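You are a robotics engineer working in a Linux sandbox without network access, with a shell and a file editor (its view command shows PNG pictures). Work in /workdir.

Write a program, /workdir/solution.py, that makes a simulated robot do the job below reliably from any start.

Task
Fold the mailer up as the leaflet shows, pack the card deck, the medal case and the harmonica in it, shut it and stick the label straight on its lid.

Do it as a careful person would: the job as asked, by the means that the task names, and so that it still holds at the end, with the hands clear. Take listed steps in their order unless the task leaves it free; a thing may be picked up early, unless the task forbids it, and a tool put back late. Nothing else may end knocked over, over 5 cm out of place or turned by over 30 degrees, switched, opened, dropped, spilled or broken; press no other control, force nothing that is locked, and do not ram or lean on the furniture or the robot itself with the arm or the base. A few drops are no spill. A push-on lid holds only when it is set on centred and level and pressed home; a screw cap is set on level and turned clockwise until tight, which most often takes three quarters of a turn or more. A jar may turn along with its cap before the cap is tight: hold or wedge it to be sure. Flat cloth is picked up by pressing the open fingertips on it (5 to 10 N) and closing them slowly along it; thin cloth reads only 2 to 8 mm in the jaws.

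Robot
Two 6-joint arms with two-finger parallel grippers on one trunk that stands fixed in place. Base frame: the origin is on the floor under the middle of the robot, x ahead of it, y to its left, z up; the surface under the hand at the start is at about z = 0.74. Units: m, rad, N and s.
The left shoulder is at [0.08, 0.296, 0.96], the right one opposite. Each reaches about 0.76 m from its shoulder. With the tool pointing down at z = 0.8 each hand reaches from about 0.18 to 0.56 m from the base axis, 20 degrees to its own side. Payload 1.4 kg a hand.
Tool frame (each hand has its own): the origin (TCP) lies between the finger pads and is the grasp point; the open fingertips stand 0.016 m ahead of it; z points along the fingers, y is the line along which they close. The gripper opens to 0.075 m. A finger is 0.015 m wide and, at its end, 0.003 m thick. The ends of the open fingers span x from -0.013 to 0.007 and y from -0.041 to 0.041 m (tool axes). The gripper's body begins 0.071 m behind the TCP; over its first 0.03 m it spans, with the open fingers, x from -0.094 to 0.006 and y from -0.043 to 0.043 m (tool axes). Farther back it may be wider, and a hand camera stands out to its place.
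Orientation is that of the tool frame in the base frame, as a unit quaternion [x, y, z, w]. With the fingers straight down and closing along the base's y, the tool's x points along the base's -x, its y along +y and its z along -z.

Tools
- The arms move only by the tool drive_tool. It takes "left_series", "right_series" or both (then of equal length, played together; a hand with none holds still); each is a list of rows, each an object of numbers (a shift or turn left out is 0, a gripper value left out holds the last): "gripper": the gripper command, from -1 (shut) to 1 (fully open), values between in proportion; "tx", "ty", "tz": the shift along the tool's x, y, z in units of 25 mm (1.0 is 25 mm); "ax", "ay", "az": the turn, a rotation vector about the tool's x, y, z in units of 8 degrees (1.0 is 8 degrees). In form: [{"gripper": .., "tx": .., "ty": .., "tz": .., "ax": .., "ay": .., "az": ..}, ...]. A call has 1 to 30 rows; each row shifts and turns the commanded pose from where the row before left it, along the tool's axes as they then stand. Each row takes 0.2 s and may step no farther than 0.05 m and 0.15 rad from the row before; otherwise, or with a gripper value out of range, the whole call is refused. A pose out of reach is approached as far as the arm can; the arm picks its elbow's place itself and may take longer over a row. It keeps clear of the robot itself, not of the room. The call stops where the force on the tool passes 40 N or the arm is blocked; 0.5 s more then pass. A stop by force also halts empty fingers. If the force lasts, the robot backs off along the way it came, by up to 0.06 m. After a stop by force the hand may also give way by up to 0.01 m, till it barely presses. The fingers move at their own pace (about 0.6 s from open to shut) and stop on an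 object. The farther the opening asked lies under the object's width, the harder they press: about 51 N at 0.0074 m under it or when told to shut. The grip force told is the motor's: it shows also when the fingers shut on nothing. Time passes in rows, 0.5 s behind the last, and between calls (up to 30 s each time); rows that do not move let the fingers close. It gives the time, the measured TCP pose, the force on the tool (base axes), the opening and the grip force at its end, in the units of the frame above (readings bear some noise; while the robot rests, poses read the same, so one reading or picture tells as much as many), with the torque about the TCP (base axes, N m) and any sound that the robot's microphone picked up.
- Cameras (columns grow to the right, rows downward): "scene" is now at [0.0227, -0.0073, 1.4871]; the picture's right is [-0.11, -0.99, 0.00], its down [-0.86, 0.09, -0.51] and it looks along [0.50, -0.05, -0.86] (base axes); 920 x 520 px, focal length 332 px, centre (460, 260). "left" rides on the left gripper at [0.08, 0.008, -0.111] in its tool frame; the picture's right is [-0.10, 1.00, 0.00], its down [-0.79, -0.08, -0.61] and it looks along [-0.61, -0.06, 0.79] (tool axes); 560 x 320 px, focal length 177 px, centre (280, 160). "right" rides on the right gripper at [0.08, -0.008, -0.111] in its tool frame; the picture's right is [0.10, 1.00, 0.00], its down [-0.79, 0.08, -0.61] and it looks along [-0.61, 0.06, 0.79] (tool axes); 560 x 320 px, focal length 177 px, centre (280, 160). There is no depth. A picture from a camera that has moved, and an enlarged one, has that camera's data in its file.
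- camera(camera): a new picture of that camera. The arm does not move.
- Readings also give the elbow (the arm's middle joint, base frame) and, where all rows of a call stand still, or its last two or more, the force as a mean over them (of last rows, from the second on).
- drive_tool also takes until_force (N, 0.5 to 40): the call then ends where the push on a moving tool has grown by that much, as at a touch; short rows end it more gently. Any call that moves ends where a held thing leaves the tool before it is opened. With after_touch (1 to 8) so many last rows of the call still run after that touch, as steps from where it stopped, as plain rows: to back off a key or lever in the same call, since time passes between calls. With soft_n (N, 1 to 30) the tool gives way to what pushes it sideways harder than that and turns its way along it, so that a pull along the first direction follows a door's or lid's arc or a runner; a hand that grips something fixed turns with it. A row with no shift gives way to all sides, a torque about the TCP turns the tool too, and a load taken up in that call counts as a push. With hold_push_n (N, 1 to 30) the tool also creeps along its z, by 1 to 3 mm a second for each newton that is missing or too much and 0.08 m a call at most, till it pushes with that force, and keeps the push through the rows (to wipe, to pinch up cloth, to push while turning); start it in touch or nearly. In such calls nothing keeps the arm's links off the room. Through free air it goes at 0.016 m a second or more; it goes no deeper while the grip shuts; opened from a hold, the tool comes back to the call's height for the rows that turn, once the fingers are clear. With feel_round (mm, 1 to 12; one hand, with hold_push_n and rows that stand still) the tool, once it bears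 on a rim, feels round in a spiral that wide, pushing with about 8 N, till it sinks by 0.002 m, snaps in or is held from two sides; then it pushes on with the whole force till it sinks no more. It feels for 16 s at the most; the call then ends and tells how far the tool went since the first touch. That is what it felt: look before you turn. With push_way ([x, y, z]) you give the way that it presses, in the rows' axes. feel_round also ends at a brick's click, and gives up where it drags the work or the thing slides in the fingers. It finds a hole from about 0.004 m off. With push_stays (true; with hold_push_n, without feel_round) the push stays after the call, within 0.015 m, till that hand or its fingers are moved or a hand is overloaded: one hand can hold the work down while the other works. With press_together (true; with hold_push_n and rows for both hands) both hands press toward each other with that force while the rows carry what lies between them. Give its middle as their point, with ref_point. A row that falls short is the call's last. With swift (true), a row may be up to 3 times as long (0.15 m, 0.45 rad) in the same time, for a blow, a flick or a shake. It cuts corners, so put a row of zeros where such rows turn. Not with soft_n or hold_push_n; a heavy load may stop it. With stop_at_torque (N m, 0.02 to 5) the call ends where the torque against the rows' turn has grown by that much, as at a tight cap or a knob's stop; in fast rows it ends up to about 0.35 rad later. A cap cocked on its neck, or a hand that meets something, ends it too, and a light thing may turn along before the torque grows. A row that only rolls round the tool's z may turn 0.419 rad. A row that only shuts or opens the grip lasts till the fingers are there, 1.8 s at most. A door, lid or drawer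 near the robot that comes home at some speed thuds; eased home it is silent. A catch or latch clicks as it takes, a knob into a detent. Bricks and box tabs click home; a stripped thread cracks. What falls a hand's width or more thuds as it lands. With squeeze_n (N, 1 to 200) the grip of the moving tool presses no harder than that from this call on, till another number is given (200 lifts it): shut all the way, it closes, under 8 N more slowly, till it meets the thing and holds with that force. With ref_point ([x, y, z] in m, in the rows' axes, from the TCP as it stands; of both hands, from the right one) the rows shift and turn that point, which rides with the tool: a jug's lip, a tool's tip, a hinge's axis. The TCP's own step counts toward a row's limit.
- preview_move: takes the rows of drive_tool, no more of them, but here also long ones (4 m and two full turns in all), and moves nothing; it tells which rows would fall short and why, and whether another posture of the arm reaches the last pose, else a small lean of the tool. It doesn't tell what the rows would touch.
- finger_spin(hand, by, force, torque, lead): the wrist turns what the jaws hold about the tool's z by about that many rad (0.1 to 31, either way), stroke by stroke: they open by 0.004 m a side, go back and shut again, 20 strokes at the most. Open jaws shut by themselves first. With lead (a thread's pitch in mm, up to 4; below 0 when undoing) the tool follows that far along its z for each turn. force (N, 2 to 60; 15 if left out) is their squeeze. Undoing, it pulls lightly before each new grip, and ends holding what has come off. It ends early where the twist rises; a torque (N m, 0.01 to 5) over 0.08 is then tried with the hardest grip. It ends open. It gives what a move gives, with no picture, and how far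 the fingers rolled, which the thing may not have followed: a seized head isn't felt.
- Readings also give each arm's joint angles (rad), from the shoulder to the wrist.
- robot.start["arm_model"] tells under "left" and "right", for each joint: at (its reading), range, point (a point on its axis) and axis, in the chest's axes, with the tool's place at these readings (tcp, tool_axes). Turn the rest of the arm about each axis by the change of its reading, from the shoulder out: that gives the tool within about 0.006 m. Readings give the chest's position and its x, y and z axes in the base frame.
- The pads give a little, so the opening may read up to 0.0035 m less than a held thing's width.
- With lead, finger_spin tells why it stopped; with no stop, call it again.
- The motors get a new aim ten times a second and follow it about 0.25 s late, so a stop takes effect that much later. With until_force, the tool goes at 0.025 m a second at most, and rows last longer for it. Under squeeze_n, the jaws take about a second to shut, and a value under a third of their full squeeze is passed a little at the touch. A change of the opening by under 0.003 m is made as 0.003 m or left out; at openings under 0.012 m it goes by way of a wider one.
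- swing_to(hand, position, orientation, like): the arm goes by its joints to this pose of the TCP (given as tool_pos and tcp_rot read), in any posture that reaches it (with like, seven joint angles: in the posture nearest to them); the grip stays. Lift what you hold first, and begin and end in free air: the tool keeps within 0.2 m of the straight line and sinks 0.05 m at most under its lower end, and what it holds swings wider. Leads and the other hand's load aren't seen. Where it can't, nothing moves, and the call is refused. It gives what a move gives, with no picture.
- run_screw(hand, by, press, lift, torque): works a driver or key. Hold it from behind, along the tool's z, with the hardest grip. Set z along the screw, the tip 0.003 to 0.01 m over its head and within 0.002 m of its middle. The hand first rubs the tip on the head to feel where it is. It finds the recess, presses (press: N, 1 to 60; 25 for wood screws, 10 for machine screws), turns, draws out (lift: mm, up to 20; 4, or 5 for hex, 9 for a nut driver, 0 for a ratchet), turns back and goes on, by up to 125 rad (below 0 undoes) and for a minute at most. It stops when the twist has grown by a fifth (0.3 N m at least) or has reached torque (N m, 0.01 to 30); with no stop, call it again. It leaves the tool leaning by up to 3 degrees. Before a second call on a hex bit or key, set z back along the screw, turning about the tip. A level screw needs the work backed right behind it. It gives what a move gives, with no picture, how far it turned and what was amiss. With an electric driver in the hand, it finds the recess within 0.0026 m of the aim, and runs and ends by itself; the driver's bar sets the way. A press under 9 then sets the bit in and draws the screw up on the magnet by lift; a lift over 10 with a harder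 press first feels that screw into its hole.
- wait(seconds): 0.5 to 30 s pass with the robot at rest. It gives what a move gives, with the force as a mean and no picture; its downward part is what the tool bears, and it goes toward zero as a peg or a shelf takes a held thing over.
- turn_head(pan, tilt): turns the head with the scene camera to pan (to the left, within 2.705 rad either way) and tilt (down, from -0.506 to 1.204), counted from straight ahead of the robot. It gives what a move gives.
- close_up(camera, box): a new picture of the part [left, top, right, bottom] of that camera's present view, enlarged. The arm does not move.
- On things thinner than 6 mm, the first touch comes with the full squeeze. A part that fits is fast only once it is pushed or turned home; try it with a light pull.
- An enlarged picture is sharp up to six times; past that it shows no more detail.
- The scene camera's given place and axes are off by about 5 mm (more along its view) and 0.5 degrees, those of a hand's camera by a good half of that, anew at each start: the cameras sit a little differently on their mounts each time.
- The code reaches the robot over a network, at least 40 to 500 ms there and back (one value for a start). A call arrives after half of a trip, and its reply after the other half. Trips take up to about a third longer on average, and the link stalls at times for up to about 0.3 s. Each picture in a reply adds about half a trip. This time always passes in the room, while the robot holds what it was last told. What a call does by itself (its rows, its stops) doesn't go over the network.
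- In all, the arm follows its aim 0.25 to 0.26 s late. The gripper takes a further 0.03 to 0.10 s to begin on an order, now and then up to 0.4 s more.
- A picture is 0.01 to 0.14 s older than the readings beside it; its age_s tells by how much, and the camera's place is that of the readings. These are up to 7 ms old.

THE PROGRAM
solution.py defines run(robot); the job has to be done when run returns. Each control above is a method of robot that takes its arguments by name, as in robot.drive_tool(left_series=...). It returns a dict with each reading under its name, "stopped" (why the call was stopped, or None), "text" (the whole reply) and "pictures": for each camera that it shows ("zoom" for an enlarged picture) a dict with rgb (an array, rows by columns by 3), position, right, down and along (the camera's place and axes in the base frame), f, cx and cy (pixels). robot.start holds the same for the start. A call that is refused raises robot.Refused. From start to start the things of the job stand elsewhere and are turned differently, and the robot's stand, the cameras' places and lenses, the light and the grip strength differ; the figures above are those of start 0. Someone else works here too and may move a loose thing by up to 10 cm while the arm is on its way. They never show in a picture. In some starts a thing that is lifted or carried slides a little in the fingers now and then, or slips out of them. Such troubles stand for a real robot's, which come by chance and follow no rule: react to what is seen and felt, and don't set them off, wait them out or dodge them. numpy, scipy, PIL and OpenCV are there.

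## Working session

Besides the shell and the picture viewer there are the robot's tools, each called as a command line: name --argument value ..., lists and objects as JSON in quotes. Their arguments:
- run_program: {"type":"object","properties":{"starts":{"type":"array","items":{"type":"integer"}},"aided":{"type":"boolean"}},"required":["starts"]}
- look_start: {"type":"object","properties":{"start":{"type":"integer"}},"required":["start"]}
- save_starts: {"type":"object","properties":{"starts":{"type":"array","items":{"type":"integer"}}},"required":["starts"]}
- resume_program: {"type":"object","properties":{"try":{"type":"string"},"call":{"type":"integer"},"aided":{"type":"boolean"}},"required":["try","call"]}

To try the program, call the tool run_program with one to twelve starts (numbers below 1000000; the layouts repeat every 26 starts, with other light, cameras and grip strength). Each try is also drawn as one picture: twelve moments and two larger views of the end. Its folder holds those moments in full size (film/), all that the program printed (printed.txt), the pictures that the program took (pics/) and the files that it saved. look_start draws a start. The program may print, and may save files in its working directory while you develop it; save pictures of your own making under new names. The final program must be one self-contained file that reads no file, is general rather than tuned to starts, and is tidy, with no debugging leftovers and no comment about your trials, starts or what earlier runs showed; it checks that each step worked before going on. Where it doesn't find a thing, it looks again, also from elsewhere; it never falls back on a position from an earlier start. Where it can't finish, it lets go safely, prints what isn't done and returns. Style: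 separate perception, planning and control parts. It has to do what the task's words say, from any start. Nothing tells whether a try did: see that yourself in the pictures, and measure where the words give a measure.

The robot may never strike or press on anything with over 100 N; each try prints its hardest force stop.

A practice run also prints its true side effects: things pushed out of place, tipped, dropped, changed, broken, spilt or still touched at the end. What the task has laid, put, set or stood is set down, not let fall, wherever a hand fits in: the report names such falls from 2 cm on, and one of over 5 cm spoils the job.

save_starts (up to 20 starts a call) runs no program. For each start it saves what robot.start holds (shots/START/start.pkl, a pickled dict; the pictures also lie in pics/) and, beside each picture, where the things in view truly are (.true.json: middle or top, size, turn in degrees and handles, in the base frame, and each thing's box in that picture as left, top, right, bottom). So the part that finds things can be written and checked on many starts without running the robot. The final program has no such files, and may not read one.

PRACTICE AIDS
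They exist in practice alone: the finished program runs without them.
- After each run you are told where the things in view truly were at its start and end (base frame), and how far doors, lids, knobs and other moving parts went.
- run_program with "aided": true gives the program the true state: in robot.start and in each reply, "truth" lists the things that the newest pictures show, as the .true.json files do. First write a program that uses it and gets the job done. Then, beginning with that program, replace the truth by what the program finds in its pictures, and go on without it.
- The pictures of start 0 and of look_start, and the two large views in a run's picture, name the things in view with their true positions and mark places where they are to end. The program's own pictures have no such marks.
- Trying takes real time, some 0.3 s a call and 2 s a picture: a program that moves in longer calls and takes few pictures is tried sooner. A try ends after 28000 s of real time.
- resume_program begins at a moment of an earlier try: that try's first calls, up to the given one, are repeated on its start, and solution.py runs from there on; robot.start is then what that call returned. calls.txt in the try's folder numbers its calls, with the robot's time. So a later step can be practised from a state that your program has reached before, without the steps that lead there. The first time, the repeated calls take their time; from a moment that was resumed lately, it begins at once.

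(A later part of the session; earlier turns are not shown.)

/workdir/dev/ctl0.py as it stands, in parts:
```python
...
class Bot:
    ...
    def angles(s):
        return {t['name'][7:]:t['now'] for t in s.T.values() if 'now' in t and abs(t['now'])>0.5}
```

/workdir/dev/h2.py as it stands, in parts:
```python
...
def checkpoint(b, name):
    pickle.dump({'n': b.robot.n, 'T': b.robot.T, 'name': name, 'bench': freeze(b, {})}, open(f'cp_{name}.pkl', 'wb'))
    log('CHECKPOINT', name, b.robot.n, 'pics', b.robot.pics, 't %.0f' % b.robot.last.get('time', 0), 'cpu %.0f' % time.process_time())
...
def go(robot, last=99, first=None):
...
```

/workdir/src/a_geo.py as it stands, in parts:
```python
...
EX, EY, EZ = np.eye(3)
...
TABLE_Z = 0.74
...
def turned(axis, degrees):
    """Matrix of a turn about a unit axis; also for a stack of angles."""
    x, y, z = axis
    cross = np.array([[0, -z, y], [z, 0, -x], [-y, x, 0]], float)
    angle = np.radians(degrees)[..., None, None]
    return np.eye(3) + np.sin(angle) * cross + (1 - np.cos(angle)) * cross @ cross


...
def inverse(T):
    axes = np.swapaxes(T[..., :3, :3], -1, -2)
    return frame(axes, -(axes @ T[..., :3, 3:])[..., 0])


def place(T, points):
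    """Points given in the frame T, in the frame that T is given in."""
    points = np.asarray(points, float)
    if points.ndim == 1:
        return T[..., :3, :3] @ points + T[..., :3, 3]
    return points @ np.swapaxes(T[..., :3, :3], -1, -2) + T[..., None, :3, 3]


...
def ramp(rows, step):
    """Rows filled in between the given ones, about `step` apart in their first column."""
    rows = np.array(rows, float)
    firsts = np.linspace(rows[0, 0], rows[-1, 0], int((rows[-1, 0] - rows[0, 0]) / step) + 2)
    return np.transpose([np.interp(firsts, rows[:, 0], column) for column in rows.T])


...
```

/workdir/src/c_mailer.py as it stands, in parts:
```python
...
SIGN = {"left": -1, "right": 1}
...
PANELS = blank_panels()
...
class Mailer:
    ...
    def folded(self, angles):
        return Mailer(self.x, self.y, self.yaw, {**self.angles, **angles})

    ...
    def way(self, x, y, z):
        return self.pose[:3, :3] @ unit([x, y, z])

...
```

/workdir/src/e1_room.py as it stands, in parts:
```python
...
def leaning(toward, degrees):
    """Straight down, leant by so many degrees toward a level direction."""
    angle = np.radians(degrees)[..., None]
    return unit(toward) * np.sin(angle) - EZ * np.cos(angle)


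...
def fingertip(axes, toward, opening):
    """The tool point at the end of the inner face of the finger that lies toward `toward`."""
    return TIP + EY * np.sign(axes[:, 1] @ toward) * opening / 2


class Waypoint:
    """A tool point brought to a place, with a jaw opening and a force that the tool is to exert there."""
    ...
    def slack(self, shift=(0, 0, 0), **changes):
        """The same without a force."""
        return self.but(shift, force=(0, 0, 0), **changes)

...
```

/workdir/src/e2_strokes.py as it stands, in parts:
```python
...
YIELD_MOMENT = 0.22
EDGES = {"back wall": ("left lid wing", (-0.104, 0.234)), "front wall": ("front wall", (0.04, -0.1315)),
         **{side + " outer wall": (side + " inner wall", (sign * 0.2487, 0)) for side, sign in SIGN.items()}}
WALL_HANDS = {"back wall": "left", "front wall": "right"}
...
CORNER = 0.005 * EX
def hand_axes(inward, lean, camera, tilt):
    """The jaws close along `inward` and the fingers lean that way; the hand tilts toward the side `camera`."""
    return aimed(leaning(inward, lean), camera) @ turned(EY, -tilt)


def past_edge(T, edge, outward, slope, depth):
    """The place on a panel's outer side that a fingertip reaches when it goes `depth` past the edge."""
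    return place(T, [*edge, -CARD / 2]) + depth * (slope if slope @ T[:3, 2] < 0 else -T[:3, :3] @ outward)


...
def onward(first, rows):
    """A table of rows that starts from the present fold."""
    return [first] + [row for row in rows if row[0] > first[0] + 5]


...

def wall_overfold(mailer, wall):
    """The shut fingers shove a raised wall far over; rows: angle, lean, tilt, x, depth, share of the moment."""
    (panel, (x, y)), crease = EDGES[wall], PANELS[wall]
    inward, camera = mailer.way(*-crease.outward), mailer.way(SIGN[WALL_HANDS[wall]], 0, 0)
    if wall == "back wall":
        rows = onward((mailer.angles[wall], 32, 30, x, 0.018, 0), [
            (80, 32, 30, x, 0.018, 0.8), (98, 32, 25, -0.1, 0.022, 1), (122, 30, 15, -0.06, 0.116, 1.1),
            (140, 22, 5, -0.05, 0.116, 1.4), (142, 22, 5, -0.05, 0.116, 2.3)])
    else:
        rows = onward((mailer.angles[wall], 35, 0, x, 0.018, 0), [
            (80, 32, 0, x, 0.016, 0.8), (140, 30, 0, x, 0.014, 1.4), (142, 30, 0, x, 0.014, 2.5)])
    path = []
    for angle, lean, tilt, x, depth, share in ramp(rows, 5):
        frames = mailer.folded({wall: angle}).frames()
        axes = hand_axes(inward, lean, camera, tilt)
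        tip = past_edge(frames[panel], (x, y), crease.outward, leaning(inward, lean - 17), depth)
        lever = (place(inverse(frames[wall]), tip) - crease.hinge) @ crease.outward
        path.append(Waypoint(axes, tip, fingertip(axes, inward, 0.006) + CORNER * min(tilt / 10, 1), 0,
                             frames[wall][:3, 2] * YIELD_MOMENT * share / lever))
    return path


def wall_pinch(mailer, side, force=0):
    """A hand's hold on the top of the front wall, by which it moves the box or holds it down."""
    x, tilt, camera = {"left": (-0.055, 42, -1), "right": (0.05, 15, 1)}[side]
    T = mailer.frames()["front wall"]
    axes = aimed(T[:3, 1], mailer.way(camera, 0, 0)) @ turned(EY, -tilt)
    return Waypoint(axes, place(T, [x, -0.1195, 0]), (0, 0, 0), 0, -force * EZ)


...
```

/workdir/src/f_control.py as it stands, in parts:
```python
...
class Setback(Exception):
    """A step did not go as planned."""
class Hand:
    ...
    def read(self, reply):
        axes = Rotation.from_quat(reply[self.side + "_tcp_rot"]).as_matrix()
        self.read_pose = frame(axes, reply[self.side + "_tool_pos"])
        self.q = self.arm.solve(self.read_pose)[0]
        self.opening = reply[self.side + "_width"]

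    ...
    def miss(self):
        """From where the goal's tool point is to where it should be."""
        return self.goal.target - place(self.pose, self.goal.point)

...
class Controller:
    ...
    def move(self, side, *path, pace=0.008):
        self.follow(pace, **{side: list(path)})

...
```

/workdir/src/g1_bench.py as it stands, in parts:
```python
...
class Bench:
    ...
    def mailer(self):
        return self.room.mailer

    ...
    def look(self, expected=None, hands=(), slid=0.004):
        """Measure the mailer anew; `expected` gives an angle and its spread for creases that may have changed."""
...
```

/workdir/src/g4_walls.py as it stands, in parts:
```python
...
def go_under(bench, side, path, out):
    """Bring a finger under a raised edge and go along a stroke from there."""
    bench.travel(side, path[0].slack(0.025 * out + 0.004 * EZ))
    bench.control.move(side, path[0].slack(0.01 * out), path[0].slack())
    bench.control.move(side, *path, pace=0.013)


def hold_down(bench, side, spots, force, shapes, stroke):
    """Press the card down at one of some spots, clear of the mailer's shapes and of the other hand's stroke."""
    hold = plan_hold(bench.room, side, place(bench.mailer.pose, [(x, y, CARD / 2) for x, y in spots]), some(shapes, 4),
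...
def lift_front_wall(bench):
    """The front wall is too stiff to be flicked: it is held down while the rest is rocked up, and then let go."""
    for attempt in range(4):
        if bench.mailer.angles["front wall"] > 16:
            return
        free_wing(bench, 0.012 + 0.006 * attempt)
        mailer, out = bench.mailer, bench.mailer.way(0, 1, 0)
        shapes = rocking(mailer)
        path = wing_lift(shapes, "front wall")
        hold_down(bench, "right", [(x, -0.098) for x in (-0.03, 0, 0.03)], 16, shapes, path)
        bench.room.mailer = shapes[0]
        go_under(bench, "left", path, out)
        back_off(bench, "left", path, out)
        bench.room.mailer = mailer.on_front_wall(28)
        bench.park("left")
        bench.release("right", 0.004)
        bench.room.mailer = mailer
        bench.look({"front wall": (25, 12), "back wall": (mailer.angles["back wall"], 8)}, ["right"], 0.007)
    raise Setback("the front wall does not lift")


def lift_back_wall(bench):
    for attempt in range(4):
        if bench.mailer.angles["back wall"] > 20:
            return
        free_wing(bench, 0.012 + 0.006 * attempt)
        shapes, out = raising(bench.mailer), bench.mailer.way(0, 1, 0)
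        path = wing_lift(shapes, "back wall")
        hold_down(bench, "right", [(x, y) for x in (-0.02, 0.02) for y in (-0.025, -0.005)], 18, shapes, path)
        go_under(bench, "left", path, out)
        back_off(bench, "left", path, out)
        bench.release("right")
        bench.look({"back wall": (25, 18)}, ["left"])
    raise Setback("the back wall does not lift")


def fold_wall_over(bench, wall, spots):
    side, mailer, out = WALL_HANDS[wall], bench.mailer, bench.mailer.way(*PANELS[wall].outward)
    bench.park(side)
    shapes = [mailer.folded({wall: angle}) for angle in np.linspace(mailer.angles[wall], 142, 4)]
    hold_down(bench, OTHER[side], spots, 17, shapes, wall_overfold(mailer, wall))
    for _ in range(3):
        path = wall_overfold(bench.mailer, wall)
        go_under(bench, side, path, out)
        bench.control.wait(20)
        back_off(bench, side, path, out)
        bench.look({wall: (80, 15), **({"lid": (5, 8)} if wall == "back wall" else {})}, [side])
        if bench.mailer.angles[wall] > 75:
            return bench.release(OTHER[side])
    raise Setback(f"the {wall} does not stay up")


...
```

```bash
cd /workdir; python3 - <<'E'
import re
p='src/e2_strokes.py';s=open(p).read()
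old=s[s.index('def wall_overfold'):s.index('def wall_pinch')]
new='''def wall_overfold(mailer, wall):
    """The shut fingers shove a raised wall far over; rows: angle, lean, tilt, skew, x, depth, share of the moment."""
    (panel, (x, y)), crease = EDGES[wall], PANELS[wall]
    inward, camera = mailer.way(*-crease.outward), mailer.way(SIGN[WALL_HANDS[wall]], 0, 0)
    if wall == "back wall":
        rows = onward((mailer.angles[wall], 32, 33, 20, -0.112, 0.022, 0), [
            (55, 32, 33, 18, -0.11, 0.022, 0.7), (80, 32, 31, 8, -0.106, 0.022, 0.8), (98, 32, 25, 0, -0.1, 0.024, 1),
            (122, 30, 15, 0, -0.06, 0.116, 1.1), (140, 22, 5, 0, -0.05, 0.116, 1.4), (142, 22, 5, 0, -0.05, 0.116, 2.3)])
    else:
        rows = onward((mailer.angles[wall] * 0.7, 35, 0, 0, x, 0.018, 0), [
            (80, 32, 0, 0, x, 0.016, 0.8), (140, 30, 0, 0, x, 0.014, 1.4), (142, 30, 0, 0, x, 0.014, 2.5)])
    path = []
    for angle, lean, tilt, skew, x, depth, share in ramp(rows, 5):
        frames = mailer.folded({wall: angle}).frames()
        axes = turned(frames[wall][:3, 2], skew) @ hand_axes(inward, lean, camera, tilt)
        tip = past_edge(frames[panel], (x, y), crease.outward, leaning(inward, lean - 17), depth)
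        tip[2] = max(tip[2], TABLE_Z + 0.003)
        lever = (place(inverse(frames[wall]), tip) - crease.hinge) @ crease.outward
        path.append(Waypoint(axes, tip, fingertip(axes, inward, 0.006) + CORNER * min(tilt / 10, 1), 0,
                             frames[wall][:3, 2] * YIELD_MOMENT * share / lever))
    return path


'''
open(p,'w').write(s.replace(old,new))
p='src/g4_walls.py';s=open(p).read()
s=s.replace('''    bench.control.move(side, path[0].slack(0.01 * out), path[0].slack())
    bench.control.move(side, *path, pace=0.013)
''','''    bench.control.move(side, path[0].slack(0.01 * out), path[0].slack())
    if -bench.hands[side].miss() @ out > 0.012:
        bench.control.move(side, path[0].slack(0.03 * out + 0.01 * EZ))
        raise Setback("a finger does not get under the card")
    bench.control.move(side, *path, pace=0.013)
''')
s=s.replace('''        bench.look({wall: (80, 15), **({"lid": (5, 8)} if wall == "back wall" else {})}, [side])''','''        bench.look({wall: (80, 15), **({"lid": (5, 8)} if wall == "back wall" else {})}, [side], 0.008)''')
s=s.replace('''bench.look({"front wall": (25, 12),''','''bench.look({"front wall": (18, 8),''').replace('''bench.mailer.angles["front wall"] > 16:''','''bench.mailer.angles["front wall"] > 10:''')
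s=s.replace('''    lift_back_wall(bench)
    if bench.mailer''','''    lift_back_wall(bench)
    if bench.mailer''')
open(p,'w').write(s)
E
cat > exp/t2.py <<'E'
_fwo = fold_wall_over
def fold_wall_over(b, wall, spots): checkpoint(b, '5_' + wall[:4]); _fwo(b, wall, spots)
_fe = fold_ear
_rs = roll_side
def roll_side(b, side): checkpoint(b, '%d_roll' % (6 + (side == 'right'))); _rs(b, side)
def run(robot): VERBOSE[0] = 1; go(robot)
E
dev/mk t2 65_12:5
```

```text
resume runs/065_start12 call 112
```

resume_program --try "runs/065_start12" --call 112 --aided true

```text
start 12: the program ran to its end; ended at 570 s after 102 calls; force stops 0; side effects: none; picture: runs/071_start12/film.png
truly, at the start (base frame, m): mailer middle [0.41, 0.033, 0.741], turned -87.0 degrees; card deck middle [0.47, 0.441, 0.748], turned -139.0 degrees; mailer inside top [0.414, 0.033, 0.743], turned -87.0 degrees; medal case middle [0.597, 0.334, 0.748], turned -174.0 degrees; harmonica middle [0.296, -0.266, 0.748], turned -151.0 degrees; label middle [0.524, -0.319, 0.815], turned -88.0 degrees; mailer left front ear middle [0.31, 0.15, 0.741], turned to -0.0 degrees (shut 90.0, open 0.0); mailer left wall top middle [0.402, 0.208, 0.741], turned to 0.0 degrees (shut 90.0, open 0.0); mailer left inner wall middle [0.4, 0.247, 0.741], turned to 0.0 degrees (shut 90.0, open 0.0); mailer left outer wall middle [0.403, 0.168, 0.741], turned to -0.0 degrees (shut 90.0, open 0.0); mailer right front ear middle [0.321, -0.093, 0.741], turned to -0.0 degrees (shut 90.0, open 0.0); mailer front wall middle [0.315, 0.029, 0.741], turned to -0.0 degrees (shut 90.0, open 0.0); mailer left back ear middle [0.498, 0.159, 0.741], turned to 0.0 degrees (shut 90.0, open 0.0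); mailer right outer wall middle [0.416, -0.102, 0.741], turned to -0.0 degrees (shut 90.0, open 0.0); mailer right wall top middle [0.418, -0.142, 0.741], turned to 0.0 degrees (shut 90.0, open 0.0); mailer back wall middle [0.505, 0.037, 0.741], turned to -0.0 degrees (shut 90.0, open 0.0)
truly, at the end (base frame, m): mailer middle [0.364, -0.056, 0.741], turned -16.0 degrees; card deck middle [0.47, 0.441, 0.748], turned -139.0 degrees; mailer inside top [0.365, -0.052, 0.743], turned -16.0 degrees; medal case middle [0.597, 0.334, 0.748], turned -174.0 degrees; harmonica middle [0.293, -0.297, 0.748], turned 180.0 degrees; label middle [0.524, -0.319, 0.815], turned -88.0 degrees; mailer right front ear middle [0.464, -0.15, 0.776], turned to 0.8 degrees (shut 90.0, open 0.0); mailer right wall top middle [0.533, -0.103, 0.742], turned to -0.4 degrees (shut 90.0, open 0.0); mailer right inner wall middle [0.571, -0.113, 0.742], turned to 0.4 degrees (shut 90.0, open 0.0); mailer right outer wall middle [0.494, -0.092, 0.742], turned to 0.0 degrees (shut 90.0, open 0.0); label feeder middle [0.562, -0.318, 0.777], turned -88.0 degrees; mailer right back ear middle [0.503, -0.011, 0.77], turned to -0.2 degrees (shut 90.0, open 0.0); mailer front wall middle [0.347, -0.117, 0.777], turned to 82.0 degrees (shut 90.0, open 0.0); mailer right lid wing middle [0.511, 0.045, 0.847], turned to -0.0 degrees (shut 90.0, open 0.0); mailer back wall middle [0.386, 0.022, 0.771], turned to 53.4 degrees (shut 90.0, open 0.0); mailer left lid wing middle [0.291, 0.106, 0.847], turned to 1.3 degrees (shut 90.0, open 0.0)
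truly, parts that move: mailer left front ear turns from 90 (shut) to 0 (open) degrees: -0 at the start, -8.2 to -0 on the way, -1 at the end; mailer left wall top turns from 90 (shut) to 0 (open) degrees: 0 at the start, 0 to 0 on the way, 0 at the end; mailer left inner wall turns from 90 (shut) to 0 (open) degrees: 0 at the start, 0 to 0 on the way, -0 at the end; mailer left outer wall turns from 90 (shut) to 0 (open) degrees: -0 at the start, -0 to 0.5 on the way, 0 at the end; mailer right front ear turns from 90 (shut) to 0 (open) degrees: -0 at the start, -8.2 to 0.8 on the way, 0.8 at the end; mailer front wall turns from 90 (shut) to 0 (open) degrees: -0 at the start, -0 to 139 on the way, 82 at the end; mailer left back ear turns from 90 (shut) to 0 (open) degrees: 0 at the start, 0 to 0 on the way, 0 at the end; mailer right outer wall turns from 90 (shut) to 0 (open) degrees: -0 at the start, -0.2 to 0.6 on the way, 0 at the end
```

```bash
cd /workdir; cat $(ls -d runs/* | tail -1)/log.txt | cut -c1-200; cat src/g2_survey.py src/g3_items.py
```

```text
== 5 fold the long walls
  plan_hold  right F18
   116 press r at(-18 -1 -1) miss(-2 1 3) F(-0 -0 -16) w0
   117 free_wing r at(-18 1 -1) miss(-2 -1 2) F(-1 3 -18) w0
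   120 flick_up l at(-108 242 -4) miss(1 0 3) F(0 -0 -3) w50
   121 flick_up l at(-101 229 -2) miss(-3 5 -2) F(2 -6 -2) w51
   122 flick_up l at(-102 190 107) miss(0 -1 2) F(3 -6 -3) w51
   123 flick_up l at(-116 238 113) miss(2 -1 -2) F(-0 -0 1) w50
  LOOK 125 0.415 0.005 -51.4 e+8,-3,-0.4 w0.13 BW=6(6) LID=-1
   126 release r at(-5 -7 35) miss(-0 1 2) F(0 -0 1) w0
  plan_hold  right F16
   130 press r at(32 -102 1) miss(-2 4 1) F(-0 0 -16) w0
   133 go_under l at(-105 226 2) miss(1 1 0) F(0 0 -1) w40
   135 go_under l at(-103 39 250) miss(-1 -1 0) F(-1 -1 1) w41
   136 back_off l at(-105 201 170) miss(1 0 1) F(-1 -0 1) w40
   138 release r at(37 -90 60) miss(-0 -0 -0) F(-0 -0 -0) w0
  LOOK 140 0.415 0.004 -51.3 e+8,-4,-0.3 w0.06 FW=26(13) BW=2(8)
  plan_hold  right F18
   144 press r at(-22 12 -1) miss(-3 3 2) F(-1 1 -19) w0
   145 free_wing r at(-22 13 -0) miss(-3 2 2) F(-0 3 -19) w0
   148 flick_up l at(-107 242 -3) miss(-0 1 2) F(-0 0 -4) w50
   149 flick_up l at(-101 228 -3) miss(-3 6 -1) F(2 -6 0) w51
   150 flick_up l at(-100 183 104) miss(-1 4 5) F(2 -6 -0) w51
   151 flick_up l at(-117 238 111) miss(3 -2 0) F(-0 -0 2) w50
  LOOK 153 0.415 0.004 -51.5 e+8,-4,-0.5 w0.13 BW=6(7) LID=-1(-2)
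   154 release r at(-17 -1 37) miss(0 0 1) F(0 -0 0) w0
  plan_hold  right F18
   158 press r at(22 -29 0) miss(-2 4 1) F(-0 0 -18) w0
   161 go_under l at(-104 226 1) miss(0 0 1) F(1 0 -1) w40
   162 go_under l at(-104 79 154) miss(-0 3 -1) F(-1 -1 1) w41
   163 back_off l at(-105 224 110) miss(1 0 -0) F(-0 -0 0) w40
   164 release r at(22 -43 38) miss(0 1 -1) F(0 0 -1) w0
  LOOK 166 0.414 0.005 -51.3 e+7,-3,-0.3 w0.28 BW=32(30)
CHECKPOINT 5_fron 166 pics 8 t 370 cpu 11
  plan_hold  left F17
   171 press l at(-3 31 -1) miss(3 -1 3) F(0 -0 -17) w0
   174 go_under r at(40 -125 1) miss(0 -1 0) F(0 1 -2) w0
   175 go_under r at(38 -12 37) miss(2 -1 0) F(0 6 -8) w0
   177 back_off r at(40 -127 72) miss(0 -2 -1) F(-0 -2 2) w0
  LOOK 179 0.416 0.005 -50.4 e+8,-4,-0.4 w0.22 FW=83(83)
   180 release l at(-17 46 31) miss(1 -0 2) F(-0 0 1) w0
CHECKPOINT 5_back 180 pics 10 t 427 cpu 14
  plan_hold  right F17
   186 press r at(210 -3 -1) miss(-0 3 3) F(-0 0 -17) w0
   189 go_under l at(-112 205 64) miss(0 -0 1) F(0 -0 -0) w0
   191 go_under l at(-60 -5 27) miss(10 19 11) F(0 -1 -1) w0
   193 back_off l at(-107 135 176) miss(0 -0 -0) F(0 -0 0) w0
  LOOK 195 0.398 -0.001 -36.0 e+9,+22,-8.0 w0.36 BW=60 LID=7(1)
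   198 go_under l at(-112 130 136) miss(-0 0 -0) F(1 -0 -1) w0
   200 go_under l at(-60 3 31) miss(10 12 9) F(0 -2 -2) w0
   202 back_off l at(-95 70 179) miss(1 -1 1) F(-0 0 1) w0
  LOOK 204 0.387 -0.023 -27.6 e+8,+12,-4.6 w0.29 BW=75 LID=2(2) TF=-3(0) RFE=-2(1)
   207 go_under l at(-112 100 148) miss(-0 -2 -0) F(3 -2 -3) w0
   208 go_under l at(-61 4 30) miss(11 11 10) F(0 -1 -1) w0
   210 back_off l at(-79 57 157) miss(-1 -1 -1) F(-0 0 1) w0
  LOOK 212 0.369 -0.042 -21.4 e+4,+14,-5.4 w0.26 BW=79(72) LID=2(2) TF=-5(0) LLW=4(1) RFE=-2(1) ROW=3(0)
   213 release r at(203 -55 34) miss(-0 1 2) F(-0 -0 1) w0
CHECKPOINT 6 213 pics 16 t 568 cpu 22
== 6 fold the left side
FAILED 214 Traceback (most recent call last):
  File "solution.py", line 2419, in go
  File "solution.py", line 2294, in <lambda>
  File "solution.py", line 2267, in fold_side
  File "solution.py", line 2184, in hold_box_at
  File "solution.py", line 1835, in pinch
  File "solution.py", line 1805, in travel
<run_path>.Setback: the right hand has no clear way



# ======================================================================
# The job: finding things and calibrating
# ======================================================================

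LOOKOUTS = ((0.22, 0.41, 1.01), (0.33, 0.17, 1.0), (0.4, 0.42, 0.96), (0.23, 0.24, 1.0))
FLAT = [0.3] * len(CREASES)


def look_out(bench, lookout):
    for side in SIDES:
        bench.park(side, lookout)
    return bench.eyes.overview()


def measure_blank(bench, rough):
    view = bench.eyes.close_up(place(rough.pose, OUTLINE), 0.03)
    bench.room.mailer, _, wrong = fit_mailer([view], rough, np.r_[0.01, 0.01, 2.4, FLAT])
    return view, wrong


def find_mailer(bench):
    """Find the table and the flat blank on it, and set the head's camera right by the blank."""
    bench.control.take(bench.robot.turn_head(pan=0, tilt=1.05))
    for lookout in LOOKOUTS:
        view = look_out(bench, lookout)
        bench.room.table, depth = find_table(view)
        rough, score = find_blank(view)
        depth = max(depth, place(rough.pose, OUTLINE)[:, 0].max() + 0.02)
        right, left = np.percentile(bench.room.table.corners[:, 1], [0, 100])
        bench.room.blocks.update({"leaflet": Block((depth + 0.1, 0, TABLE_Z), 0, (0.2, 2, 0.5)),
                                  "left end": Block((0.5, max(left, 0.5) + 0.12, TABLE_Z), 0, (2, 0.2, 2)),
                                  "right end": Block((0.5, min(right, -0.5) - 0.15, TABLE_Z), 0, (2, 0.2, 0.2))})
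        if score > 0.45:
            view, wrong = measure_blank(bench, rough)
            if locate_camera(view, bench.mailer, np.repeat([0.006, 0.009], 3)) is not None:
                bench.eyes.scene_correction = view.pose @ inverse(view.stated)
                return
    raise Setback("the mailer is not to be seen")


def calibrate(bench, side):
    """Learn an arm's errors from what its camera sees of the flat blank."""
    hand, eyes, blank = bench.hands[side], bench.eyes, bench.mailer
    sightings = []
    for q in plan_sightings(bench.room, side, eyes.mounts[side], 9):
        pose = hand.arm.true_tool(q)
        bench.travel(side, Waypoint(pose[:3, :3], place(pose, TIP), opening=WIDE_OPEN), 0.05, exact=False)
        view = eyes.from_hand(side)
        information = locate_camera(view, blank, np.repeat([0.015, 0.05] if len(sightings) < 3 else [0.01, 0.025], 3))
        if information is not None:
            sightings.append((hand.q, view.pose, information))
            hand.arm.errors, misfits = fit_arm(hand.arm, eyes.mounts[side], sightings)
    bench.park(side, LOOKOUTS[0])
    measure_blank(bench, find_blank(eyes.overview())[0])
    moved = np.abs(bench.mailer.pose - blank.pose)
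    if moved[:2, 3].max() > 0.002 or moved[0, :2].max() > 0.01:
        raise Setback("the mailer has moved")
    if len(sightings) < 6 or np.median(misfits) > 2.5:
        raise Setback(f"the {side} hand's camera does not agree with its arm")


def sight_thing(bench, name, view, middle, half):
    """Note where an item or the label lies, if the view shows it well enough."""
    room = bench.room
    if name == "label":
        label, score = find_feeder(view, middle, half)
        if score > 0.5:
            bench.label, room.blocks["feeder"] = label, feeder_under(label)
        return score > 0.5
    others = [block for other, block in room.blocks.items() if other != name and other in (*ITEMS, "feeder")]
    item, score = find_item(view, name, middle, half, hidden_by(view, room.mailer, others))
    if score > 0.55:
        known = room.blocks.get(name, item)
        room.blocks[name] = Block(item.centre, known.yaw + wrap(item.yaw - known.yaw, 180), item.size)
    return score > 0.55


def find_things(bench, names):
    """Look for things all over the table, with the arms here and there, till each one has been seen."""
    missing = list(names)
    for lookout in LOOKOUTS:
        view = look_out(bench, lookout)
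        for name in list(missing):
            if sight_thing(bench, name, view, (0.47, 0), (0.33, 0.68)):
                middle = bench.label[:3, 3] if name == "label" else bench.room.blocks[name].centre
                if sight_thing(bench, name, bench.eyes.close_up(middle, 0.11), middle, (0.03, 0.03)):
                    missing.remove(name)
        if not missing:
            return
    raise Setback("not to be seen: " + ", ".join(missing))


# ======================================================================
# The job: moving the items and laying the blank ready
# ======================================================================

def holding(pose, opening):
    return Waypoint(pose[:3, :3], place(pose, PAD), PAD, opening)


def draw_item(bench, name):
    """Drag an item that cannot be grasped to where it can, with a fingertip on its top."""
    item = bench.room.blocks[name]
    side = "left" if item.centre[1] > 0 else "right"
    places, costs = parking_places(bench.room, name, Ground(place(bench.mailer.pose, spots_on(bench.mailer.lying(), 0.01))))
    radii = np.linalg.norm(places[:, :2, 3] - bench.hands[side].arm.base[:2], axis=1)
    shifts = places[:, :3, 3] - item.centre
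    shift = shifts[np.argmin(costs + 0.2 * np.abs(radii - 0.36) + 0.5 * np.abs(np.linalg.norm(shifts, axis=1) - 0.1))]
    spot = place(item.pose, [0.015 * np.sign(shift @ item.pose[:3, 0]), 0, item.size[2] / 2])
    touches = [Touch(spot + shift * share, -EZ, -4 * EZ + 2 * unit(shift) * (share > 0), bench.mailer) for share in np.linspace(0, 1, 6)]
    del bench.room.blocks[name]
    path, _ = plan_pokes(bench.room, side, touches, 3)
    bench.room.blocks[name] = item
    if path is None:
        raise Setback(f"the {name} is out of reach")
    bench.press(side, path[0])
    bench.control.move(side, *path, pace=0.01)
    bench.release(side)
    find_things(bench, [name])


def pick_up(bench, name, places, costs, lift, skip):
    """Take an item, in a way that suits one of some places for it; gives the hand, the grasp and the place."""
    room, control = bench.room, bench.control
    for _ in range(6):
        side, grasp, goal, margin = plan_transfer(room, name, places, costs, lift, skip)
        if margin < 0.001:
            draw_item(bench, name)
            continue
        item, hand = room.blocks[name], bench.hands[side]
        bench.park(OTHER[side])
        bench.travel(side, holding(item.pose @ grasp, WIDE_OPEN).but(0.04 * EZ))
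        if not sight_thing(bench, name, bench.eyes.from_hand(side), item.centre, (0.11, 0.11)):
            find_things(bench, [name])
            continue
        seen = room.blocks[name]
        if np.linalg.norm(seen.centre - item.centre) > 0.015 or abs(seen.yaw - item.yaw) > 12:
            continue
        down = holding(seen.pose @ grasp, WIDE_OPEN)
        control.move(side, down.but(0.025 * EZ), down)
        control.grip(side, 12)
        if abs(hand.opening - item.size[1]) < 0.007:
            return side, grasp, goal
        bench.let_go(side, WIDE_OPEN)
    raise Setback(f"the {name} cannot be picked up")


def move_item(bench, name, places, costs, lift=0.035, skip=()):
    """Carry an item to the best of some places and set it down there."""
    side, grasp, goal = pick_up(bench, name, places, costs, lift, skip)
    hand, control, item = bench.hands[side], bench.control, bench.room.blocks.pop(name)
    x, y = item.size[:2] / 2 - 0.01
    hand.arm.load = capsule_spheres([(5, *place(inverse(grasp), [[-x, v, 0], [x, v, 0]]), 0.012) for v in (-y, y)])
    down = holding(goal @ grasp, 0)
    control.move(side, hand.goal.but(0.03 * EZ))
    bench.travel(side, down.but(lift * EZ), 0.012)
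    control.move(side, down.but(0.01 * EZ), pace=0.012)
    control.move(side, down, down.but(force=-2 * EZ), pace=0.005)
    if abs(hand.opening - item.size[1]) > 0.007:
        raise Setback(f"the {name} has slipped")
    hand.arm.load, control.settings, loose = NO_LOAD, {"squeeze_n": 200}, down.but(opening=item.size[1] + 0.012)
    control.move(side, *[loose.but(force=-EZ)] * 3, loose.but(lift * EZ), pace=0.012)
    bench.room.blocks[name] = Block(goal[:3, 3], yaw_of(goal), item.size)
    return side


def clear_ground(bench):
    """Choose where the mailer is to be folded, and move the items that lie in its way."""
    room = bench.room
    find_things(bench, ["label", *ITEMS])
    bench.stations, covered = plan_stations(room)
    swept = [place(stage.pose, spots_on(PANELS, 0.01)) for stage in plan_slide(room, bench.mailer, bench.stations["walls"])]
    ground = Ground(np.concatenate([covered, *swept]))
    for name in ITEMS:
        if ground.gap(room.blocks[name].pose, room.blocks[name].size) < 0.02:
            move_item(bench, name, *parking_places(room, name, ground), skip=bench.mailer.lying())


def drag_along(bench, tracks, force=8):
    """Press two fingertips on the card and lead them along their tracks."""
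    paths = {}
    for side, track in tracks.items():
        pulls = 0.55 * force * unit(np.diff(track, axis=0, prepend=track[:1]))
        paths[side] = [Waypoint(poking(bench.hands[side].arm, spot), spot, TIP, 0, pull - force * EZ)
                       for spot, pull in zip(track, pulls)]
    for side in SIDES:
        bench.park(side)
    for side, path in paths.items():
        bench.travel(side, path[0].slack(0.025 * EZ))
    bench.control.follow(**{side: [path[0].slack(), path[0]] for side, path in paths.items()})
    bench.control.follow(0.012, **paths)
    bench.control.follow(**{side: [path[-1].but(force=-force * EZ), path[-1].slack(), path[-1].slack(0.04 * EZ)]
                            for side, path in paths.items()})


def lay_blank(bench):
    """Drag the flat blank to where its long walls are folded."""
    goal = bench.stations["walls"]
    for _ in range(9):
        measure_blank(bench, find_blank(look_out(bench, LOOKOUTS[0]))[0])
        if np.linalg.norm(bench.mailer.pose[:2, 3] - goal.pose[:2, 3]) < 0.015 and abs(wrap(bench.mailer.yaw - goal.yaw)) < 5:
            return
        tracks = plan_drag(bench.room, plan_slide(bench.room, bench.mailer, goal))
        if tracks is None:
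            break
        drag_along(bench, tracks)
    raise Setback("the blank cannot be dragged into place")
```

```bash
cd /workdir; for d in $(ls -d runs/* | tail -14); do echo $d $(stat -c %y $d/solution.py | cut -c12-19) $(stat -c %y $d/film.png | cut -c12-19) $(tail -1 $d/calls.txt | cut -c1-60); done; ls -d runs/03[1-3]*; grep -h -A12 "over back" runs/03[1-3]*/log.txt | cut -c1-200 | tail -30
```

```text
runs/063_start0 04:56:11 00:00:00 7 14.9 s camera
runs/063_start10 04:56:07 00:00:00 56 110.7 s close_up
runs/063_start12 04:56:27 00:00:00 55 102.8 s close_up
runs/063_start21 04:56:34 00:00:00 56 123.9 s close_up
runs/063_start24 04:56:13 00:00:00 56 120.8 s close_up
runs/063_start4 04:56:11 00:00:00 57 112.5 s close_up
runs/065_start12 05:14:46 00:00:00 178 403.5 s camera
runs/065_start3 05:14:48 00:00:00 62 118.1 s drive_tool
runs/066_start12 05:29:11 00:00:00 198 406.0 s camera
runs/067_start12 05:41:08 00:00:00 283 527.2 s drive_tool
runs/068_start12 05:49:21 00:00:00 327 499.3 s drive_tool
runs/069_start12 05:59:40 00:00:00 183 417.3 s camera
runs/070_start12 06:06:35 00:00:00 212 569.4 s camera
runs/071_start12 06:19:40 00:00:00 214 569.8 s drive_tool
runs/031_start12
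runs/032_start12
runs/033_start12
--- over back wall
   check2  left 23 slack 0.29 {'mailer.f': (-9, 2), 'mailer.b': (18, 4)}
   check holdplan right 60 score 0.025 F 16 [ 0.26  0.22 -0.94] [-0.19  1.04  1.16  0.69  1.77 -0.09] [210.    0.    1.5]
 35 hold       r at=[209.2  -2.9   0.5] miss=[0.8 2.9 1. ] F=[ -0.1   0.3 -15.7] Fr=[  1.9   4.  -17. ] w=0.0
 37 under      l at=[-105.8  201.6   80.6] miss=[ 1.7 -2.7  0.6] F=[ 0.3 -0.6 -0.1] Fr=[-4.4 -8.4  1.5] w=0.0
 39 end        l at=[-64.9   0.   45.6] miss=[14.9 13.3 -8.2] F=[ 1.3 -4.6 -9.7] Fr=[-1.  -7.9 -9.4] w=0.0
 40            r at=[210.   -3.    0.6] miss=[0.  3.  0.9] F=[ -0.1   0.4 -16. ] Fr=[  1.2   1.7 -16.7] w=0.0
  LOOK 43 rest 0.412 0.002 -51.0 tilt 0 {'FW': 1.7, 'BW': 85.2, 'LLW': 1.3, 'RBE': -8.5}
CHECKPOINT backover 43
--- raise front wall True
   check  right slack 0.14 {'table': (2, 70), 'feeder': (136, 17), 'mailer': (0, 77)}
   check holdplan left 60 score 0.024 F 18 [ 0.06 -0.34 -0.94] [ 0.68  0.59  1.98  0.3   1.35 -0.75] [-80.  -15.    1.5]
 46 hold       l at=[-83.8 -15.5  -0.6] miss=[3.8 0.5 2.1] F=[ -0.3  -0.1 -16.5] Fr=[  0.1  -0.8 -19.2] w=0.0
--
--- over back wall
   check2  left 23 slack 0.38 {'mailer.f': (-10, 2), 'mailer.b': (18, 4)}
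   check holdplan right 60 score 0.025 F 16 [ 0.38  0.32 -0.87] [-0.18  0.97  1.35  0.41  1.85 -0.14] [210.    0.    1.5]
 58 hold       r at=[209.2  -3.8   1.2] miss=[0.8 3.8 0.3] F=[ -0.1   1.  -16.7] Fr=[ -0.2  -0.4 -18.2] w=0.0
 60 under      l at=[-105.4  203.4   74.3] miss=[ 1.4 -1.   1.5] F=[ 0.4 -0.4 -0. ] Fr=[-4.1 -6.5  0.9] w=0.0
 62 end        l at=[-65.2   1.5  46. ] miss=[15.1 12.5 -7.7] F=[ 1.3 -4.  -8.2] Fr=[-0.3 -5.1 -8.3] w=0.0
 63            r at=[209.2  -3.7   1.1] miss=[0.8 3.7 0.4] F=[ -0.1   1.  -16.7] Fr=[ -1.2   0.5 -17.2] w=0.0
  LOOK 66 rest 0.419 0.005 -48.0 tilt 0 {'FW': 81.6, 'BW': 83.9, 'LLW': 1.3, 'RBE': -4.5}
CHECKPOINT backover 66
  LOOK 68 all 0.419 0.005 -48.0 tilt 0 {'FW': 82.8, 'BW': 83.8, 'LLW?': 1.3, 'RBE': -4.5}
CHECKPOINT walls 68
   check pinch right (0.0325, 0.05, 0, 1)
 72 pinch      r at=[ 49.3 -59.8  62.9] miss=[ 0.7 -1.3 -2.4] F=[ 0.2 -0.1 -0.7] Fr=[ 0.1  1.4 -0.4] w=2.4
```

View /workdir/runs/071_start12/film.png

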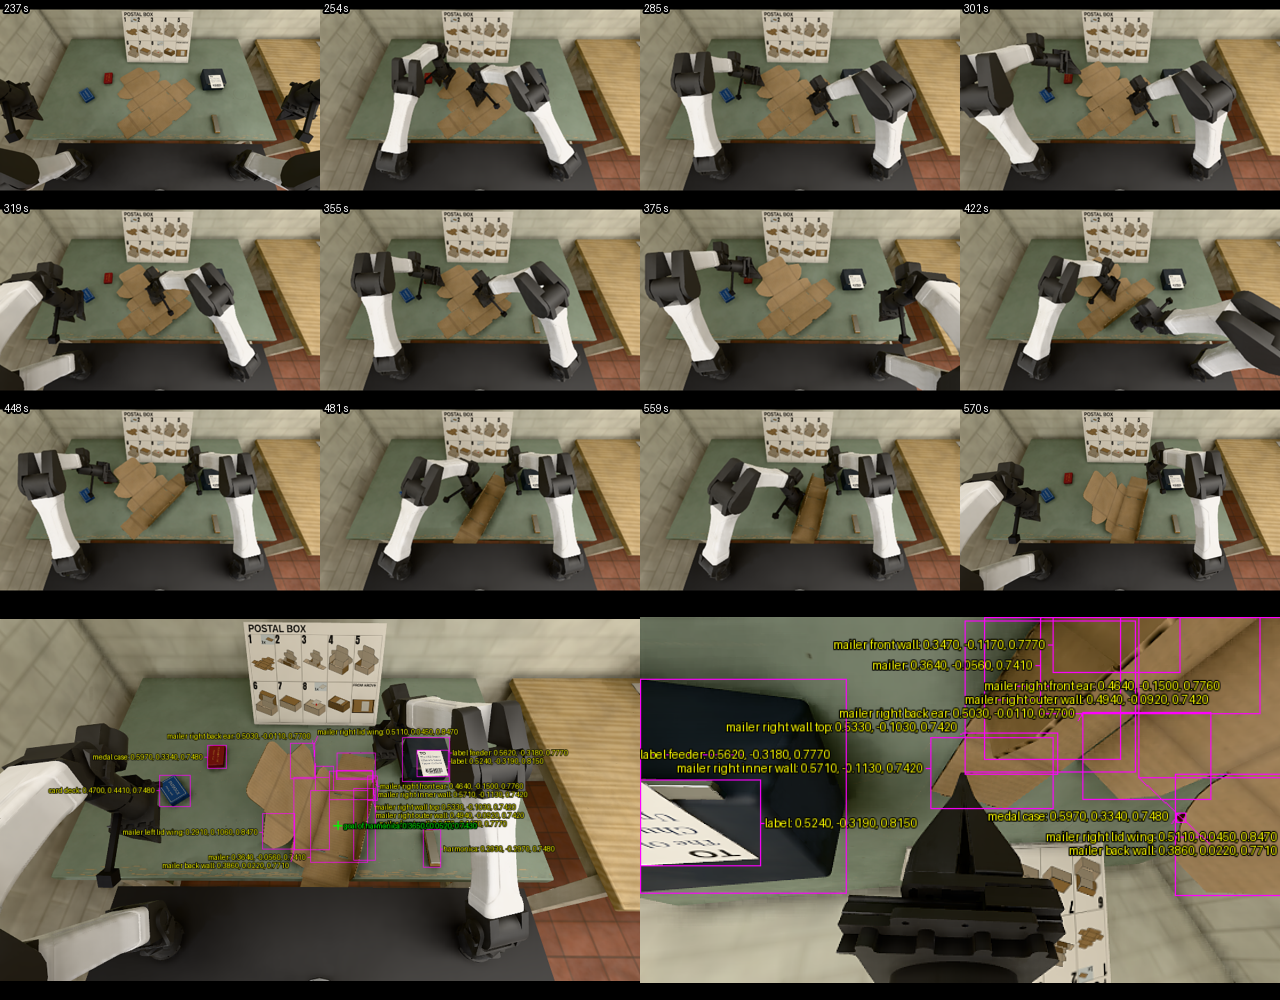

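```bash
cd /workdir; grep -n "def shove" -A16 exp/prim.py | cut -c1-240; cat exp/p3.py | cut -c1-260
```

```text
108:def shove(m, crease, panel, rows, camera, step=5, moment=.22):
109-    """Shut fingers on the outer face. rows: angle, lean, tilt, x, y (edge point), depth, share of the moment"""
110-    path, states = [], []; P = PANELS[crease]; inward = -(m.frames()[P.parent][:3, :3] @ P.outward)
111-    for angle, lean, tilt, x, y, depth, share in ramp(rows, step):
112-        s = m.folded({crease: angle}); F = s.frames(); T = F[panel]; R = F[crease][:3, :3]
113-        corner = place(T, [x, y, -CARD / 2]); along, normal = R @ P.outward, R @ EZ
114-        A = aimed(leaning(inward, lean), camera) @ turned(EY, -tilt)
115-        tip = corner + leaning(inward, lean - 17) * depth if lean - 17 + angle < 90 else corner - along * depth
116-        lever = (tip - place(F[crease], P.hinge)) @ along
117-        path.append(Waypoint(A, tip, fingertip(A, inward, .006) + EX * .005 * np.clip(tilt / 10, -1, 1), 0, normal * moment * share / lever)); states.append(s)
118-    return path, states
119-
120-def stroke(m, crease, panel, edge, rows, camera, step=4, opening=.04, moment=.22):
121-    """rows: angle, lean, depth, axial, tilt, skew"""
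122-    return [scoop(m, crease, panel, edge, [s[:4]], camera, s[4], opening, moment, s[5])[0] for s in ramp(rows, step)]
123-def slack_off(b, P, way):
124-    w = b.hands[P].goal.but(force=0 * EZ); b.c.move(P, w, w.but(way), pace=.015)
PAD = np.array([-.002, 0, .009])
def grasps(item):
    out = []
    for flip in (0, 180):
        for tilt in (-30, -15, 0, 12, 24, 36, 48):
            A = aimed(-EZ, turned(EZ, flip) @ EX) @ turned(EY, -tilt); low = (A @ (TIP_CORNERS - PAD).T)[2].min()
            out.append(frame(A, EZ * (.003 - item.size[2] / 2 - low) - A @ PAD))
    return np.array(out)
def rate_poses(room, side, T, opening, lift, skip):
    arm = room.hands[side].arm; shape = T.shape[:-2]; T = T.reshape(-1, 4, 4); score = np.full(len(T), .02)
    for up in (0, lift / 2, lift):
        q, slack = arm.reach(frame(T[:, :3, :3], T[:, :3, 3] + up * EZ)); score = np.minimum(score, slack * .08); live = score > 0
        if live.any():
            g = room.gaps(side, q[live], opening, skip=[*skip, 'arm']); g.pop('table')
            score[live] = np.minimum(score[live], np.min([np.minimum(*p) for p in g.values()], 0))
    return score.reshape(shape)
def plan_transfer(room, side, name, places, under=()):
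    item = room.blocks[name]; G = grasps(item); skip = [name, 'base', *under]
    pick = rate_poses(room, side, item.pose @ G, WIDE_OPEN, .03, skip)
    put = rate_poses(room, side, places[:, None] @ G, item.size[1] + .012, .09, skip)
    score = np.minimum(pick, put) + .1 * (pick + put) - .01 * abs(places[:, None, 2, 1]); k, g = np.unravel_index(score.argmax(), score.shape)
    log('   check transfer', name, side, k, g, mm(pick[g]), mm(put[k, g]), np.round(inverse(room.mailer.pose) @ places[k], 2)[:3, :2].T.ravel())
    return G[g], places[k]
def held(T, **k): return Waypoint(T[:3, :3], place(T, PAD), PAD, **k)
def transfer(b, side, name, G, to):
    c = b.c; item = b.room.blocks[name]; h = b.hands[side]; w = held(item.pose @ G, opening=WIDE_OPEN)
    b.travel(side, w.but(.035 * EZ)); c.move(side, w); b.st(side, 'at item'); c.grip(side, 12); b.st(side, 'gripped'); w = w.but(opening=0)
    b.room.blocks.pop(name); a, d = item.size[0] / 2 - .01, item.size[1] / 2 - .01; I = inverse(G)
    h.arm.load = capsule_spheres([(5, place(I, [-a, y, 0]), place(I, [a, y, 0]), .012) for y in (-d, d)])
    c.move(side, w.but(.03 * EZ)); b.st(side, 'lifted'); w = held(to @ G, opening=0)
    b.travel(side, w.but(EZ * (TABLE_Z + .11 - to[2, 3]))); c.move(side, w.but(.01 * EZ), pace=.012); c.move(side, w, w.but(force=-2 * EZ), pace=.005); b.st(side, 'set')
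    h.arm.load = NO_LOAD; w = w.but(opening=item.size[1] + .012); c.settings = {'squeeze_n': 200}
    c.move(side, *[w.but(force=-1 * EZ)] * 3, w.but(EZ * (TABLE_Z + .11 - to[2, 3])), pace=.012)
    b.room.blocks[name] = Block(to[:3, 3], np.degrees(np.arctan2(to[1, 0], to[0, 0])), item.size)
def pack(b):
    under = []
    for k, (name, side) in enumerate((('card deck', 'left'), ('medal case', 'left'), ('harmonica', 'right'))):
        m = b.m; yaws = [a for a in range(0, 360, 15) if name != 'harmonica' or abs(wrap(a, 180)) < 50]
        half = b.room.blocks[name].size[1] / 2; most = np.degrees(.0035 / half)
        places = np.array([m.pose @ frame(turned(EZ, a) @ turned(EX, r), (0, .0, .0015 + .0085 + .017 * k + half * abs(np.sin(np.radians(r))))) for a in yaws for r in (0, most, -most)])
        if k == 2: park(b, 'left')
        transfer(b, side, name, *plan_transfer(b.room, side, name, places, under)); under.append(name)
    park(b, 'right'); b.look('packed', half=.15); log([(n, b.robot.T[n]['centre'], b.robot.T[n]['yaw']) for n in under]); b.save('packed')
```

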